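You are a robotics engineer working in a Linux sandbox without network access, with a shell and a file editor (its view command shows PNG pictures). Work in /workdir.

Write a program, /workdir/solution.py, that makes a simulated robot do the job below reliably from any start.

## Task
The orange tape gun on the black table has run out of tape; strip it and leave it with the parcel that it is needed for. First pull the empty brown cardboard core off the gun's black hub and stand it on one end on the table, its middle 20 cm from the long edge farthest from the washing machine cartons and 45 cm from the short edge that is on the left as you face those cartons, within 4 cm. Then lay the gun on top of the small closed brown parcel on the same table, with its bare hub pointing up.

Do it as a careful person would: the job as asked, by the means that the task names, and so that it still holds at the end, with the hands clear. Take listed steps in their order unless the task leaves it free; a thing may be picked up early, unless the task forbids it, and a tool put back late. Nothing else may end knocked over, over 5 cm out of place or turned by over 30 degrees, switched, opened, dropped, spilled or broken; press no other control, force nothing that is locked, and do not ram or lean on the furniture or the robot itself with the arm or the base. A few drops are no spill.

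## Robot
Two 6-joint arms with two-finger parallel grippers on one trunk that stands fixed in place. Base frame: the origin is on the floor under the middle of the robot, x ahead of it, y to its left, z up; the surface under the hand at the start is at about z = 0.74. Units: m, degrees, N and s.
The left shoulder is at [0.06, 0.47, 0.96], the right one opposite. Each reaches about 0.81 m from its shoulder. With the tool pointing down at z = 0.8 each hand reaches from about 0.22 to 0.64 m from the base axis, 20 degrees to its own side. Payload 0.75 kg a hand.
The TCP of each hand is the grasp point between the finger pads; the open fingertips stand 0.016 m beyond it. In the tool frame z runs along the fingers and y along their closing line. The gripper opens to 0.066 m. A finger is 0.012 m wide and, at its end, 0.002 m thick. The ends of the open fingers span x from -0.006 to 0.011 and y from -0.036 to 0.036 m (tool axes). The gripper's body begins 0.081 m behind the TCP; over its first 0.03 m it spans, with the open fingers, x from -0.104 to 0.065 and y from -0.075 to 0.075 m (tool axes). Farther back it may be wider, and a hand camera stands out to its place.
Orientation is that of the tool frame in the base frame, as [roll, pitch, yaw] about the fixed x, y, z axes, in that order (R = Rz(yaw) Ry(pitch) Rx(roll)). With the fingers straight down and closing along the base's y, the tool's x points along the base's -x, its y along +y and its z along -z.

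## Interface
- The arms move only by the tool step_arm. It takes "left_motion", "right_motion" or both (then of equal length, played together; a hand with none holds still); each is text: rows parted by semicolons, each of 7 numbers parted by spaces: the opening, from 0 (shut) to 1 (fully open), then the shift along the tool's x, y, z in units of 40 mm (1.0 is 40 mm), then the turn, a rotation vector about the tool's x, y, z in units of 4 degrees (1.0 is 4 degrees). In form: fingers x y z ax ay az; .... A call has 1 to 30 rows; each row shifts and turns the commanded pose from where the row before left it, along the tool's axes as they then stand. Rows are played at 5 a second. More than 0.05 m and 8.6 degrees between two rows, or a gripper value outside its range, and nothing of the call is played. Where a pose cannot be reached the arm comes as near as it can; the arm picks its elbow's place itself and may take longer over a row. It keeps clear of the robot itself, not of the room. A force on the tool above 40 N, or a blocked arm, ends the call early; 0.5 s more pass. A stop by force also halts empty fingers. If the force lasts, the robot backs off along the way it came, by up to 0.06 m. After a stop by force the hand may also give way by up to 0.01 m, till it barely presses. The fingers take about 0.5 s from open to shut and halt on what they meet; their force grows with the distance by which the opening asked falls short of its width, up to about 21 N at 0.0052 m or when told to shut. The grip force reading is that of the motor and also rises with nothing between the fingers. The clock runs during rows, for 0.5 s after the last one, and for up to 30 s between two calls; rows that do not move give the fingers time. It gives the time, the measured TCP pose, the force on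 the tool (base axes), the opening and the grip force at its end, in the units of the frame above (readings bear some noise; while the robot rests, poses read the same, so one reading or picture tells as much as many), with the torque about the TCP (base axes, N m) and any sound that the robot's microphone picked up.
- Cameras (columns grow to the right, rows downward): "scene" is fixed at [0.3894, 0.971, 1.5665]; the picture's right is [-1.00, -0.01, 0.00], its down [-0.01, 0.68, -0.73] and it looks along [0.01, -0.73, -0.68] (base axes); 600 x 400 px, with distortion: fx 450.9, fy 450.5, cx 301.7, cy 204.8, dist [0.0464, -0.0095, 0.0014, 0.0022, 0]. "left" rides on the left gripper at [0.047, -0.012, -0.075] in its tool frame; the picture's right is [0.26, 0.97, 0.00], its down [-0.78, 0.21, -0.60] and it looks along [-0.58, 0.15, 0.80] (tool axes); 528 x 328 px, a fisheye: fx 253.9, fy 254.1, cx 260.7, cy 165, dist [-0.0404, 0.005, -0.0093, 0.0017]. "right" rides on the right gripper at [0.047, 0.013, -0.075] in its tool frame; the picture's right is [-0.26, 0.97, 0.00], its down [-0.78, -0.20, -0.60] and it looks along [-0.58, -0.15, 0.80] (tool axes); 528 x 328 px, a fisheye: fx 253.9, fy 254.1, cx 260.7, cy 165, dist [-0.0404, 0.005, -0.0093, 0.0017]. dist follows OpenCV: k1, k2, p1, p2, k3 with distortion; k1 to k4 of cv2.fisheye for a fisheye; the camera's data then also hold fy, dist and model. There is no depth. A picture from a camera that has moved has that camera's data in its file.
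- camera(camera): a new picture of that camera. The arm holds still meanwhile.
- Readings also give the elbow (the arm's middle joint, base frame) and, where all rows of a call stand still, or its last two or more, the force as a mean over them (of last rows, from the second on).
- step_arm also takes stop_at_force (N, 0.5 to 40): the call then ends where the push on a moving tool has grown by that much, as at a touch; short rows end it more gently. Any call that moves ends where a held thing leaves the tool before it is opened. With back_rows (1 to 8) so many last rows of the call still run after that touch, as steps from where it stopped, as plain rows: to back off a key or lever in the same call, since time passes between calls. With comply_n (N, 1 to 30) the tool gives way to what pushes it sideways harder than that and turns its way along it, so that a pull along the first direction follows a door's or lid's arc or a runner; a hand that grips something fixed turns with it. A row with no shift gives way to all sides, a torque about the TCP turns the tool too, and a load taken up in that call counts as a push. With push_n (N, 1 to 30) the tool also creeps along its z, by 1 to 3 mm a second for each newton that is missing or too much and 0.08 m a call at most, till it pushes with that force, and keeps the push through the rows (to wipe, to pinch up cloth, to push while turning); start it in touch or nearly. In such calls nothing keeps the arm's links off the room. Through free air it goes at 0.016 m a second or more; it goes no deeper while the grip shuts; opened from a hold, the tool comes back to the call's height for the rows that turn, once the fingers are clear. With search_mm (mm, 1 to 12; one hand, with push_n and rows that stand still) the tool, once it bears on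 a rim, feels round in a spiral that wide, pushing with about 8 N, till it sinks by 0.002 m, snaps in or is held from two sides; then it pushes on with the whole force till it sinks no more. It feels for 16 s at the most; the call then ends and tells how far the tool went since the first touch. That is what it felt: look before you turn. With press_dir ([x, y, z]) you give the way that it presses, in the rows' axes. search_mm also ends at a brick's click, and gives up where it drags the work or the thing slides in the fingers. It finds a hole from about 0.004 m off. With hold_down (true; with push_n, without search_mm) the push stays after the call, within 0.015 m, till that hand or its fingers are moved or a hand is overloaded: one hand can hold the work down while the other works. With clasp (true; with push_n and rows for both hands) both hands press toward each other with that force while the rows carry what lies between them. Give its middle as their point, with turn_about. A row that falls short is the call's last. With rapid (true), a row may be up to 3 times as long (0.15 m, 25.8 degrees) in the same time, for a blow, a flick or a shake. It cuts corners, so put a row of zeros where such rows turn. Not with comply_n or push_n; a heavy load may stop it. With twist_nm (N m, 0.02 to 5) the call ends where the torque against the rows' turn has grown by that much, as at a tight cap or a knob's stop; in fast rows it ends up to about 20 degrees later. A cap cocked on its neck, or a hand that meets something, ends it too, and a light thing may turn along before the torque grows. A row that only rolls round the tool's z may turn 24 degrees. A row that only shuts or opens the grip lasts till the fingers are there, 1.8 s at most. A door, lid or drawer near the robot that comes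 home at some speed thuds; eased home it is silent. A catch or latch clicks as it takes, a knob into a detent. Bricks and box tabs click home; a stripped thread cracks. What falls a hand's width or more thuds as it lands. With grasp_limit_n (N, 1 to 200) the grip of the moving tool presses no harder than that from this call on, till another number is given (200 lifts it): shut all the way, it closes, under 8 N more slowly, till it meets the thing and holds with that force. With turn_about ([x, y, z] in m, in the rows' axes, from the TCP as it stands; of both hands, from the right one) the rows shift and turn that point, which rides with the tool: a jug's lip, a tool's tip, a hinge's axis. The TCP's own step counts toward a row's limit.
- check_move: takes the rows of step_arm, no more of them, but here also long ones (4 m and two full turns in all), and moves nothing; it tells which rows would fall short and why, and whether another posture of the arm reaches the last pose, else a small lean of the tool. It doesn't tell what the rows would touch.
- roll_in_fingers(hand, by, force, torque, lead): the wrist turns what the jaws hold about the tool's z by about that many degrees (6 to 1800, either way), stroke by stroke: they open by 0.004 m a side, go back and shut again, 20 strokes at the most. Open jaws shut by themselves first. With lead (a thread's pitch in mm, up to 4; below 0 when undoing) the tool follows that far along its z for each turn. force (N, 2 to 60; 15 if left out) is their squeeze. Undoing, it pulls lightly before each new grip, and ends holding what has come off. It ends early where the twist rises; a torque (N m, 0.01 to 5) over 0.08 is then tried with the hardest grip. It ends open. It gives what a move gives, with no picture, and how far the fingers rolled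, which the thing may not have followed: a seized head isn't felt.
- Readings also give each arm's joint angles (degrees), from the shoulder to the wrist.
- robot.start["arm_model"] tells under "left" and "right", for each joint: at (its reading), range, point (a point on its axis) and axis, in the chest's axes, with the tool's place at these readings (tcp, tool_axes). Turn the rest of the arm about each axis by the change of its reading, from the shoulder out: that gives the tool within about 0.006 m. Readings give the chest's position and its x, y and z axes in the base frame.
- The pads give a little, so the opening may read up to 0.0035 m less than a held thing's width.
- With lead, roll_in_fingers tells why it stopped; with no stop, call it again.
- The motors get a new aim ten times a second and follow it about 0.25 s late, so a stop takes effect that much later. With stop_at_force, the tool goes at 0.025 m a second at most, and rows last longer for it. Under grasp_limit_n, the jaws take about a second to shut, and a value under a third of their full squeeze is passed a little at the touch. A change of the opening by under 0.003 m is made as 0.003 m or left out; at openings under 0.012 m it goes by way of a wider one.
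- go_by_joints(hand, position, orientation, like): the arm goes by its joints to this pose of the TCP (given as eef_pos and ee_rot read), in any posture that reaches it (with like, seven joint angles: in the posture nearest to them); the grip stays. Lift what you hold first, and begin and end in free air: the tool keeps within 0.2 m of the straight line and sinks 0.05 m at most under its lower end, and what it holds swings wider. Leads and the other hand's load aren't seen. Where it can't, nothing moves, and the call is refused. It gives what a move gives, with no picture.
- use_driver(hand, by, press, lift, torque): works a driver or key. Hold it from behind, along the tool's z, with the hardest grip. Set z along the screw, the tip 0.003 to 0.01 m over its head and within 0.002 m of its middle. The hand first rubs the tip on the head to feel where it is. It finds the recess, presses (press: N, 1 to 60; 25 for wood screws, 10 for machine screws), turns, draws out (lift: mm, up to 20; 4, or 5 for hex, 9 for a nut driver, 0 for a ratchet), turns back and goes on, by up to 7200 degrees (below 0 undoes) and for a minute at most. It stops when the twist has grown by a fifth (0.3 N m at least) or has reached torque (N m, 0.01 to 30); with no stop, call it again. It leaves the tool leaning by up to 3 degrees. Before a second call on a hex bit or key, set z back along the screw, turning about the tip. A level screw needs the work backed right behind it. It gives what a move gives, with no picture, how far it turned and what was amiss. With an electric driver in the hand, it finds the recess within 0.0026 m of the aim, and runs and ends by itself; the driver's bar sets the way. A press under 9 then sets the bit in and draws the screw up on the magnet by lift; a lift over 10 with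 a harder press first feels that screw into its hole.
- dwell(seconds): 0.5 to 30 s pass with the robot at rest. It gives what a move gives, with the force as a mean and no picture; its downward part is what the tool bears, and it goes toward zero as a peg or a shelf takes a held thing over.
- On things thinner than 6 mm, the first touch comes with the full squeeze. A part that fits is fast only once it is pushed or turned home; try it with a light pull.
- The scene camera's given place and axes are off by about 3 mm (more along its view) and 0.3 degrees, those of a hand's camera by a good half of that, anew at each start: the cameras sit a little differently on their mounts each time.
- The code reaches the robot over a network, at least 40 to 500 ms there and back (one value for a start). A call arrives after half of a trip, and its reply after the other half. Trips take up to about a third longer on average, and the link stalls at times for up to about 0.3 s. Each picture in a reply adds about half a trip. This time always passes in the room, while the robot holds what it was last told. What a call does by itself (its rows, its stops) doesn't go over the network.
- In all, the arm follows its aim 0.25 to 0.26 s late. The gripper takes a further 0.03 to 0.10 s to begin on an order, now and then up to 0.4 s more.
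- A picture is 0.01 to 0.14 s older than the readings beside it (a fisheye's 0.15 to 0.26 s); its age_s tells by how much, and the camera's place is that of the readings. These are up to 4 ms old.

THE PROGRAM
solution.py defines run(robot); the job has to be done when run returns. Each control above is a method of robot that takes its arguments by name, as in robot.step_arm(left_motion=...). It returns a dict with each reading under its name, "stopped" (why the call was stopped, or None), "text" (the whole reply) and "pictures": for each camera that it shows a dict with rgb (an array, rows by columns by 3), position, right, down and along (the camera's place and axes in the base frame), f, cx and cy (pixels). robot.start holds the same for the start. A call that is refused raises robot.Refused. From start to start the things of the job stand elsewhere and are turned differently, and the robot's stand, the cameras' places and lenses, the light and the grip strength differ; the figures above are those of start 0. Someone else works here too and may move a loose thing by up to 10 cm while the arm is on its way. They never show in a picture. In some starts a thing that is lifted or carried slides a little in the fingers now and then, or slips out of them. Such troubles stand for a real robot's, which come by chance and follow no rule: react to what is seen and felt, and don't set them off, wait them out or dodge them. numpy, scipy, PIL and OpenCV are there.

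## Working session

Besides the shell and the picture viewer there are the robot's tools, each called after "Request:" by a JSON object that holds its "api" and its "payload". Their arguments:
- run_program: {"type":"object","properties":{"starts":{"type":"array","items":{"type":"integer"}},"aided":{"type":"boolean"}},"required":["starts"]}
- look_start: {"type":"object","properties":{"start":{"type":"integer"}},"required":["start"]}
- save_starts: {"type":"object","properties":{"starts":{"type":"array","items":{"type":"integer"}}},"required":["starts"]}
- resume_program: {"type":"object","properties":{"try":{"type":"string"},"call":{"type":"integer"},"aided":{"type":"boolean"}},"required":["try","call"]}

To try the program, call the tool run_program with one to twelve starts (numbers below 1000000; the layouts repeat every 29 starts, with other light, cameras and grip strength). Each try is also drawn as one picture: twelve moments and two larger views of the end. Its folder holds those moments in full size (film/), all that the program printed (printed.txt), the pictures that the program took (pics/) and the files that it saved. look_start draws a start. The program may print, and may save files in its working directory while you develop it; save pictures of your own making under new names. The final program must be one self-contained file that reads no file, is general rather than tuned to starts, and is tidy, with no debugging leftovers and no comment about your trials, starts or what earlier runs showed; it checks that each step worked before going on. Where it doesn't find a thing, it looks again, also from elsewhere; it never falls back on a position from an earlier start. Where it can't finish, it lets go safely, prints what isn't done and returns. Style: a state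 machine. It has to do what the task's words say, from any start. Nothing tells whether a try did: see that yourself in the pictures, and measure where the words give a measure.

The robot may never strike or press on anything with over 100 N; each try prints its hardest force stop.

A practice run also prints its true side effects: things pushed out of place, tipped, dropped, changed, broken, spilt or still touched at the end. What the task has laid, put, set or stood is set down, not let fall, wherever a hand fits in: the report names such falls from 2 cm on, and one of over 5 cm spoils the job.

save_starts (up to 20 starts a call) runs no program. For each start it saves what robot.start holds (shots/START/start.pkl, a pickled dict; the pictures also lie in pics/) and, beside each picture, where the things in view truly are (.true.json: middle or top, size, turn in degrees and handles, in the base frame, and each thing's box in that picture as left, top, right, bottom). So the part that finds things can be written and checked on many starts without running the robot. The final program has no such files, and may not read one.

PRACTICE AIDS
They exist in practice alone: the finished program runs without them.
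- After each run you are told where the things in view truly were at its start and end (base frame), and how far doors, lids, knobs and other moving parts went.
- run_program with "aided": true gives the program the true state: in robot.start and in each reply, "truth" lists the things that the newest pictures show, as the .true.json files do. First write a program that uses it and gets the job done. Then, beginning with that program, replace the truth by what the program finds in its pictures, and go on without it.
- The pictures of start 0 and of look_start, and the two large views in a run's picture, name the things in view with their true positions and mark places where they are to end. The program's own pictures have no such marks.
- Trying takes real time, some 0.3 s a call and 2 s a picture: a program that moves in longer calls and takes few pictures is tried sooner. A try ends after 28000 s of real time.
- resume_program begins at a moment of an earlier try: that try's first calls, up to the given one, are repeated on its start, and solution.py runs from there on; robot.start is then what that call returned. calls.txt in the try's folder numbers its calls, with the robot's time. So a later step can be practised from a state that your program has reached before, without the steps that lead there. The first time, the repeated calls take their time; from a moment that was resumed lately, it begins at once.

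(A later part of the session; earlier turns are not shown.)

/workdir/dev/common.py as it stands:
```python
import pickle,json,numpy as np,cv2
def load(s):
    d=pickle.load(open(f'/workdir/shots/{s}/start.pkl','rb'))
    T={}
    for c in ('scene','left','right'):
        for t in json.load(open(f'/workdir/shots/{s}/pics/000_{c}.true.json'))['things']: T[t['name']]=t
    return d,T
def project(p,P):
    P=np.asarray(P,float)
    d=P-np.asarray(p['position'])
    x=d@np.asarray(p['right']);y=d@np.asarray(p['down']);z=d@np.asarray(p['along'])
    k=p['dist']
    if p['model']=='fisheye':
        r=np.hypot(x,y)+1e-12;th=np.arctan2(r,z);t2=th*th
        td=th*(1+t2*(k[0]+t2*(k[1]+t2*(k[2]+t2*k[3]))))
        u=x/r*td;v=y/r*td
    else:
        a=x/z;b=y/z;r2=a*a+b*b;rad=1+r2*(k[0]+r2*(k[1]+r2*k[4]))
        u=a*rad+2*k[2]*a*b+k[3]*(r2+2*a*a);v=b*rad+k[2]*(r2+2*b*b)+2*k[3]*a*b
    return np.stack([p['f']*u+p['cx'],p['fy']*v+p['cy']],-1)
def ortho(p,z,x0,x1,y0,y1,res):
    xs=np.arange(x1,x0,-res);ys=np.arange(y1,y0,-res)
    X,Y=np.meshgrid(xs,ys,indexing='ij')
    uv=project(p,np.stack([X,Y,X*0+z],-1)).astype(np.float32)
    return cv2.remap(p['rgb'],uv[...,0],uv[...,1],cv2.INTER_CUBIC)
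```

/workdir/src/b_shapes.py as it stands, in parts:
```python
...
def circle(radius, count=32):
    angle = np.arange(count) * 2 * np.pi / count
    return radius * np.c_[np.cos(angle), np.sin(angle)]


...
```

View /workdir/dev/z.png

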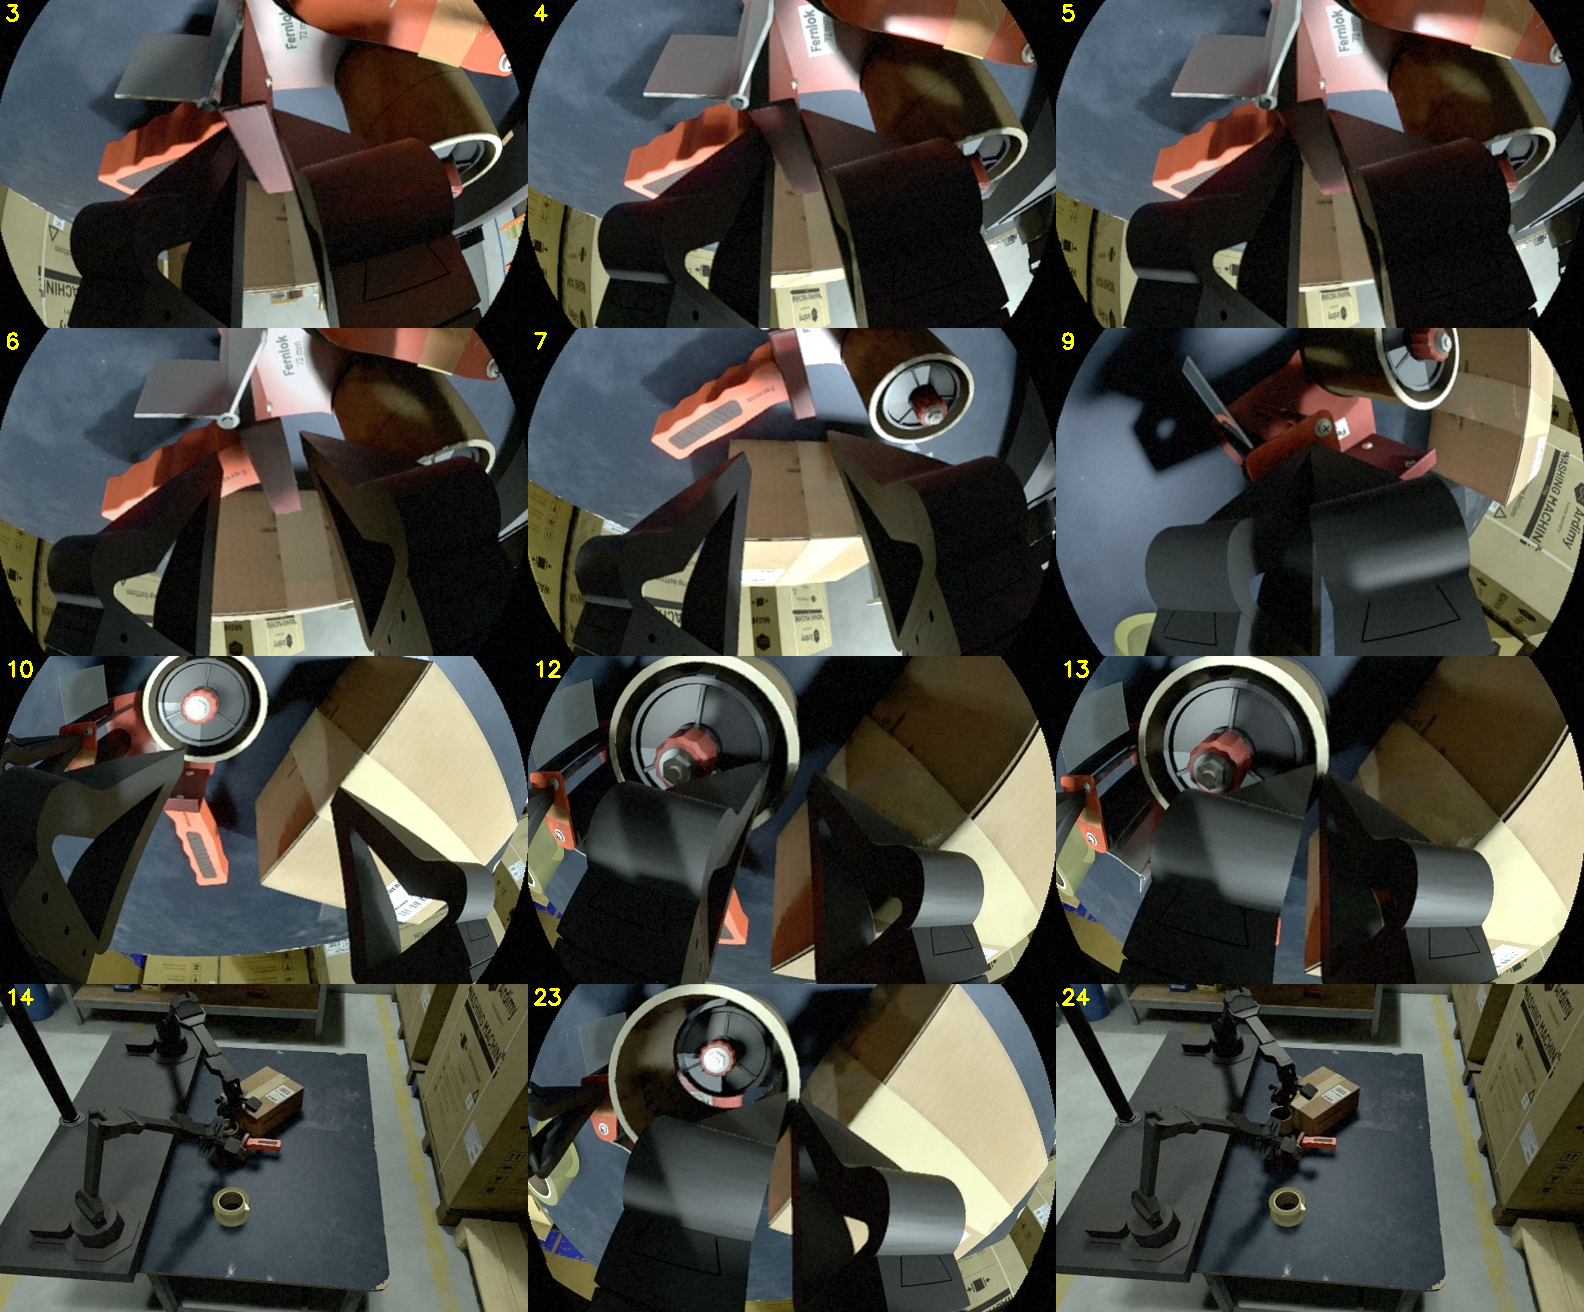

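```bash
cd /workdir; python3 - <<'EOF'
import pickle,numpy as np
log=pickle.load(open('runs/010_start3/log.pkl','rb'))
for i,c in enumerate(log[:12]):
    T={t['name']:t for t in c['truth']}
    s=c.get('state',c)
    print(i,s['time'],T.get('parcel',{}).get('centre'),s['left_eef_pos'],s['right_eef_pos'])
print(log[0]['truth'][0]); print([t for t in log[0]['truth'] if t['name']=='orange tape gun'])
EOF
python3 - <<'EOF'
import sys;sys.path.insert(0,'/workdir/dev')
from common import *
for s in range(29):
    d,T=load(s)
    t=np.array(T['packing table']['centre'] if 'centre' in T['packing table'] else T['packing table']['top'])[:2]
    p=T['parcel']
    print(s,'table',t,'goal',(t+[-.205,.15]).round(3),'hub',(t+[-.108,-.128]).round(3),'parcel',p['centre'][:2],p.get('turn',p.get('yaw')),'rel',(np.array(p['centre'][:2])-t).round(3),'dL %.3f'%np.hypot(p['centre'][0]-.06,p['centre'][1]-.47))
EOF
```

```text
0 0.0 [0.544, 0.205, 0.8] [0.3197, 0.153, 1.0253] [0.3377, -0.1062, 1.0493]
1 5.3 [0.544, 0.205, 0.8] [0.3195, 0.153, 1.0253] [0.4786, -0.1187, 0.8767]
2 7.1 [0.544, 0.205, 0.8] [0.3195, 0.1531, 1.0253] [0.4851, -0.1077, 0.8442]
3 12.8 [0.544, 0.205, 0.8] [0.3195, 0.1532, 1.0253] [0.4883, -0.1068, 0.8162]
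4 17.8 [0.544, 0.205, 0.8] [0.3195, 0.1532, 1.0253] [0.4245, -0.0438, 0.8332]
5 20.1 [0.544, 0.205, 0.8] [0.3195, 0.1532, 1.0253] [0.4251, -0.0428, 0.8208]
6 21.9 [0.544, 0.205, 0.8] [0.3195, 0.1532, 1.0253] [0.425, -0.0423, 0.8207]
7 23.9 [0.544, 0.205, 0.8] [0.3195, 0.1532, 1.0253] [0.4278, -0.0441, 0.8881]
8 28.4 [0.544, 0.205, 0.8] [0.3195, 0.1533, 1.0253] [0.3488, -0.0784, 0.9057]
9 39.0 [0.544, 0.205, 0.8] [0.3194, 0.1533, 1.0253] [0.3517, -0.0798, 0.8414]
10 41.8 [0.486, 0.203, 0.8] [0.3794, 0.0536, 0.9069] [0.3518, -0.0797, 0.8414]
11 46.5 [0.47, 0.202, 0.8] [0.3721, 0.056, 0.8572] [0.352, -0.0795, 0.8414]
{'name': 'empty tape core', 'centre': [0.397, -0.077, 0.783], 'size': [0.084, 0.084, 0.072], 'yaw': 60.0, 'tilt': 0, 'foot_top_z': [0.747, 0.819]}
[{'name': 'orange tape gun', 'centre': [0.487, -0.116, 0.782], 'size': [0.164, 0.241, 0.084], 'yaw': -90.0, 'tilt': 0, 'foot_top_z': [0.74, 0.825]}]
0 table [ 0.555 -0.05 ] goal [0.35 0.1 ] hub [ 0.447 -0.178] parcel [0.551, 0.115] 84.0 rel [-0.004  0.165] dL 0.606
1 table [0.505 0.   ] goal [0.3  0.15] hub [ 0.397 -0.128] parcel [0.647, 0.106] -58.0 rel [0.142 0.106] dL 0.691
2 table [0.505 0.   ] goal [0.3  0.15] hub [ 0.397 -0.128] parcel [0.658, 0.184] -53.0 rel [0.153 0.184] dL 0.663
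3 table [0.505 0.05 ] goal [0.3 0.2] hub [ 0.397 -0.078] parcel [0.544, 0.205] 50.0 rel [0.039 0.155] dL 0.552
4 table [0.555 0.05 ] goal [0.35 0.2 ] hub [ 0.447 -0.078] parcel [0.636, 0.241] 136.0 rel [0.081 0.191] dL 0.620
5 table [0.555 0.05 ] goal [0.35 0.2 ] hub [ 0.447 -0.078] parcel [0.726, 0.201] -16.0 rel [0.171 0.151] dL 0.718
6 table [ 0.505 -0.1  ] goal [0.3  0.05] hub [ 0.397 -0.228] parcel [0.602, 0.019] -12.0 rel [0.097 0.119] dL 0.705Traceback (most recent call last):
  File "<stdin>", line 5, in <module>
KeyError: 'packing table'
```

```bash
cd /workdir; cat > dev/layouts.py <<'EOF'
import sys;sys.path.insert(0,'/workdir/dev')
from common import *
def layouts():
    out=[]
    for s in range(29):
        T={}
        for k in (s,s+29):
            T.update(load(k)[1])
        hub=np.array(T['orange tape gun']['centre'][:2])-[.09,-.038]
        t=hub+[.108,.128];p=T['parcel']
        out.append(dict(s=s,table=t,goal=t+[-.205,.15],hub=hub,parcel=np.array(p['centre'][:2]),pyaw=p['yaw'],roll=hub+[.021,-.234]))
    return out
if __name__=='__main__':
    for l in layouts():
        print(l['s'],'table',l['table'].round(3),'goal',l['goal'].round(2),'parcel',l['parcel'],l['pyaw'],'rel',(l['parcel']-l['table']).round(3),'dL %.3f'%np.hypot(*(l['parcel']-[.06,.47])),'wall dR %.3f'%np.hypot(*(l['hub']+[.086,-.025]-[.06,-.47])),'goal dL %.3f'%np.hypot(*(l['goal']-[.06,.47])))
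EOF
python3 dev/layouts.py
```

```text
0 table [ 0.555 -0.05 ] goal [0.35 0.1 ] parcel [0.551 0.115] 84.0 rel [-0.004  0.165] dL 0.606 wall dR 0.543 goal dL 0.470
1 table [0.505 0.   ] goal [0.3  0.15] parcel [0.647 0.106] -58.0 rel [0.142 0.106] dL 0.691 wall dR 0.529 goal dL 0.400
2 table [0.505 0.   ] goal [0.3  0.15] parcel [0.658 0.184] -53.0 rel [0.153 0.184] dL 0.663 wall dR 0.529 goal dL 0.400
3 table [0.505 0.05 ] goal [0.3 0.2] parcel [0.544 0.205] 50.0 rel [0.039 0.155] dL 0.552 wall dR 0.560 goal dL 0.361
4 table [0.555 0.05 ] goal [0.35 0.2 ] parcel [0.636 0.241] 136.0 rel [0.081 0.191] dL 0.620 wall dR 0.599 goal dL 0.396
5 table [0.555 0.05 ] goal [0.35 0.2 ] parcel [0.726 0.201] -16.0 rel [0.171 0.151] dL 0.718 wall dR 0.599 goal dL 0.396
6 table [ 0.505 -0.1  ] goal [0.3  0.05] parcel [0.602 0.019] -12.0 rel [0.097 0.119] dL 0.705 wall dR 0.475 goal dL 0.484
7 table [ 0.555 -0.05 ] goal [0.35 0.1 ] parcel [0.665 0.056] -48.0 rel [0.11  0.106] dL 0.733 wall dR 0.543 goal dL 0.470
8 table [ 0.555 -0.05 ] goal [0.35 0.1 ] parcel [0.568 0.226] -179.0 rel [0.013 0.276] dL 0.564 wall dR 0.543 goal dL 0.470
9 table [0.555 0.   ] goal [0.35 0.15] parcel [0.576 0.221] 110.0 rel [0.021 0.221] dL 0.573 wall dR 0.569 goal dL 0.432
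10 table [0.555 0.05 ] goal [0.35 0.2 ] parcel [0.713 0.143] 107.0 rel [0.158 0.093] dL 0.730 wall dR 0.599 goal dL 0.396
11 table [ 0.505 -0.15 ] goal [ 0.3 -0. ] parcel [0.541 0.135] 111.0 rel [0.036 0.285] dL 0.586 wall dR 0.455 goal dL 0.528
12 table [ 0.555 -0.05 ] goal [0.35 0.1 ] parcel [0.673 0.12 ] -56.0 rel [0.118 0.17 ] dL 0.706 wall dR 0.543 goal dL 0.470
13 table [0.655 0.   ] goal [0.45 0.15] parcel [0.675 0.108] 177.0 rel [0.02  0.108] dL 0.714 wall dR 0.655 goal dL 0.504
14 table [0.555 0.05 ] goal [0.35 0.2 ] parcel [0.699 0.148] -24.0 rel [0.144 0.098] dL 0.716 wall dR 0.599 goal dL 0.396
15 table [0.505 0.   ] goal [0.3  0.15] parcel [0.611 0.264] 70.0 rel [0.106 0.264] dL 0.588 wall dR 0.529 goal dL 0.400
16 table [ 0.555 -0.05 ] goal [0.35 0.1 ] parcel [0.693 0.235] 12.0 rel [0.138 0.285] dL 0.675 wall dR 0.543 goal dL 0.470
17 table [0.555 0.05 ] goal [0.35 0.2 ] parcel [0.658 0.204] -180.0 rel [0.103 0.154] dL 0.654 wall dR 0.599 goal dL 0.396
18 table [ 0.555 -0.1  ] goal [0.35 0.05] parcel [0.627 0.033] -113.0 rel [0.072 0.133] dL 0.716 wall dR 0.520 goal dL 0.510
19 table [ 0.605 -0.1  ] goal [0.4  0.05] parcel [0.706 0.178] 140.0 rel [0.101 0.278] dL 0.709 wall dR 0.566 goal dL 0.540
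20 table [ 0.555 -0.1  ] goal [0.35 0.05] parcel [0.658 0.098] -22.0 rel [0.103 0.198] dL 0.704 wall dR 0.520 goal dL 0.510
21 table [ 0.505 -0.1  ] goal [0.3  0.05] parcel [0.531 0.194] -17.0 rel [0.026 0.294] dL 0.546 wall dR 0.475 goal dL 0.484
22 table [ 0.505 -0.1  ] goal [0.3  0.05] parcel [0.601 0.078] -54.0 rel [0.096 0.178] dL 0.668 wall dR 0.475 goal dL 0.484
23 table [ 0.505 -0.1  ] goal [0.3  0.05] parcel [0.604 0.011] 167.0 rel [0.099 0.111] dL 0.712 wall dR 0.475 goal dL 0.484
24 table [0.605 0.05 ] goal [0.4 0.2] parcel [0.737 0.294] -166.0 rel [0.132 0.244] dL 0.700 wall dR 0.639 goal dL 0.434
25 table [0.505 0.   ] goal [0.3  0.15] parcel [0.685 0.166] -12.0 rel [0.18  0.166] dL 0.695 wall dR 0.529 goal dL 0.400
26 table [0.605 0.05 ] goal [0.4 0.2] parcel [0.678 0.307] -6.0 rel [0.073 0.257] dL 0.639 wall dR 0.639 goal dL 0.434
27 table [ 0.505 -0.1  ] goal [0.3  0.05] parcel [0.58  0.187] 151.0 rel [0.075 0.287] dL 0.592 wall dR 0.475 goal dL 0.484
28 table [0.555 0.   ] goal [0.35 0.15] parcel [0.59  0.248] 78.0 rel [0.035 0.248] dL 0.575 wall dR 0.569 goal dL 0.432
```

```bash
cd /workdir; python3 - <<'EOF'
import sys;sys.path.insert(0,'/workdir/dev')
from common import *
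for s in range(0,60,2):
    d,T=load(s);p=d['pictures']['scene']
    print(s,np.round(p['position'],2),np.round(p['along'],2),round(p['f']),end=' | ' if s%4==0 else '\n')
EOF
cat dev/t_hand.py; cat dev/t_scene.py
```

```text
0 [0.39 0.97 1.57] [ 0.01 -0.73 -0.68] 451 | 2 [ 0.78 -0.63  1.93] [-0.19  0.36 -0.91] 338
4 [ 1.17 -0.61  1.71] [-0.44  0.41 -0.8 ] 342 | 6 [ 0.85 -0.67  1.95] [-0.22  0.33 -0.92] 330
8 [1.23 0.49 1.75] [-0.59 -0.45 -0.67] 453 | 10 [1.34 0.   1.83] [-0.62 -0.04 -0.78] 512
12 [ 1.01 -0.59  1.91] [-0.29  0.33 -0.9 ] 329 | 14 [ 1.41 -0.95  1.74] [-0.52  0.55 -0.65] 500
16 [ 0.8  -1.06  1.53] [-0.2   0.74 -0.64] 341 | 18 [0.94 0.82 1.6 ] [-0.39 -0.69 -0.61] 503
20 [1.24 0.63 1.57] [-0.61 -0.59 -0.53] 448 | 22 [ 1.19 -0.6   1.77] [-0.48  0.32 -0.82] 343
24 [ 0.91 -0.71  1.81] [-0.23  0.47 -0.85] 331 | 26 [ 0.6  -0.98  1.57] [ 0.05  0.78 -0.63] 392
28 [ 0.94 -0.69  1.84] [-0.31  0.41 -0.86] 316 | 30 [ 0.78 -0.78  1.8 ] [-0.21  0.48 -0.85] 356
32 [ 0.78 -0.57  1.93] [-0.23  0.33 -0.92] 336 | 34 [ 0.68 -0.73  1.85] [-0.11  0.48 -0.87] 367
36 [0.79 0.67 1.87] [-0.24 -0.5  -0.83] 539 | 38 [ 0.96 -0.91  1.6 ] [-0.35  0.6  -0.72] 325
40 [1.39 0.3  1.57] [-0.72 -0.45 -0.53] 496 | 42 [ 1.3  -0.7   2.16] [-0.38  0.33 -0.86] 440
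44 [ 0.7  -1.05  2.07] [-0.13  0.58 -0.8 ] 455 | 46 [ 1.3  -0.53  1.65] [-0.55  0.38 -0.75] 355
48 [0.8  0.89 1.59] [-0.25 -0.72 -0.64] 539 | 50 [ 0.98 -0.63  1.9 ] [-0.33  0.34 -0.88] 307
52 [1.16 0.06 1.92] [-0.5  -0.28 -0.82] 539 | 54 [ 0.86 -0.96  1.55] [-0.27  0.68 -0.68] 346
56 [ 0.54 -1.12  1.58] [ 0.02  0.77 -0.64] 380 | 58 [ 1.11 -0.86  1.6 ] [-0.45  0.52 -0.73] 332
import sys,time; sys.path.insert(0,'dev')
from common import load
import pickle
exec(''.join(open('src/'+f).read() for f in('a_head.py','b_shapes.py','c_vision.py')))
np.set_printoptions(precision=1,suppress=True,linewidth=160)
def tool(r,h): return Pose(r[h+'_eef_pos'],Rotation.from_euler('xyz',r[h+'_ee_rot'],degrees=True).as_matrix())
def go(tag,p,t,w,O):
    t0=time.time();pic=Picture(p);pic.mask_fingers(t,w)
    r=pic.locate(LOADED_GUN,O+GUN_MIDDLE,.14);C=r.pose.righting;q=r.pose.turned(C,t.p)
    print(tag,'tilt',turn_vector(C)[:2],'err',(q.p-O)*1000,'yaw %.1f m%.2f s%.2f sp%.1f c%.2f t%.1f'%(q.yaw,r.match,r.seen,r.spread*1000,pic.last_score,time.time()-t0))
for s in range(0,60,3):
    d,T=load(s);go(s,d['pictures']['right'],tool(d,'right'),.066,np.array(T['orange gun brake knob']['pivot']))
log=pickle.load(open('runs/004_start1/log.pkl','rb'))
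for c in log[1:9:2]: go('c',c['pictures']['right'],tool(c['state'],'right'),c['state']['right_width'],np.array([.397,-.128,.74]))
import sys,time; sys.path.insert(0,'dev')
from common import load
exec(''.join(open('src/'+f).read() for f in('a_head.py','b_shapes.py','c_vision.py')))
np.set_printoptions(precision=0,suppress=True,linewidth=160)
wrap=lambda a,m:(a+m/2)%m-m/2
for s in [int(a) for a in sys.argv[1:]] or range(40):
    d,T=load(s);t0=time.time();pic=Picture(d['pictures']['scene'])
    O=np.array(T['orange gun brake knob']['pivot']);tab=O+[.103,.128,0]
    r=pic.locate(TABLE,[.6,0,TABLE_Z],[.25,.35]);o='%2d T %s %.1f m%.2f s%.2f c%.2f'%(s,(r.pose.p-tab)[:2]*1000,r.pose.yaw,r.match,r.seen,pic.last_score);c=r.pose.p
    r=pic.locate(LOADED_GUN,c,[.4,.6]);o+=' |G %s %.0f m%.2f c%.2f'%((r.pose.p-O)[:2]*1000,r.pose.yaw,r.match,pic.last_score)
    r=pic.locate(PARCEL,c,[.35,.55]);P=T['parcel'];o+=' |P %s %.0f m%.2f c%.2f'%((r.pose.p-P['centre'])[:2]*1000,wrap(r.pose.yaw-P['yaw'],180),r.match,pic.last_score)
    r=pic.locate(ROLL,c,[.35,.55]);o+=' |R %s m%.2f c%.2f'%((r.pose.p-O-[.021,-.234,0])[:2]*1000,r.match,pic.last_score)
    print(o,'%.1f'%(time.time()-t0))
```

```bash
cd /workdir; python3 - <<'EOF'
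import sys;sys.path.insert(0,'/workdir/dev')
from common import *
ims=[]
for s in (0,10,26,40):
    d,T=load(s);p=d['pictures']['scene']
    im=cv2.resize((255*(p['rgb'][:,:,::-1]/255.)**0.55).astype(np.uint8),None,fx=1.4,fy=1.4)
    for (x,z,c) in ((0.18,0.83,(0,0,255)),(0.18,0.79,(0,255,0)),(0.18,0.76,(255,255,0))):
        for y in np.arange(-.7,.71,.1):
            u=project(p,np.array([x,y,z]))*1.4
            cv2.circle(im,(int(u[0]),int(u[1])),2,c,-1)
    ims.append(cv2.resize(im,(840,560)))
cv2.imwrite('dev/z.png',np.vstack([np.hstack(ims[:2]),np.hstack(ims[2:])]))
EOF
```

```text
(no output)
```

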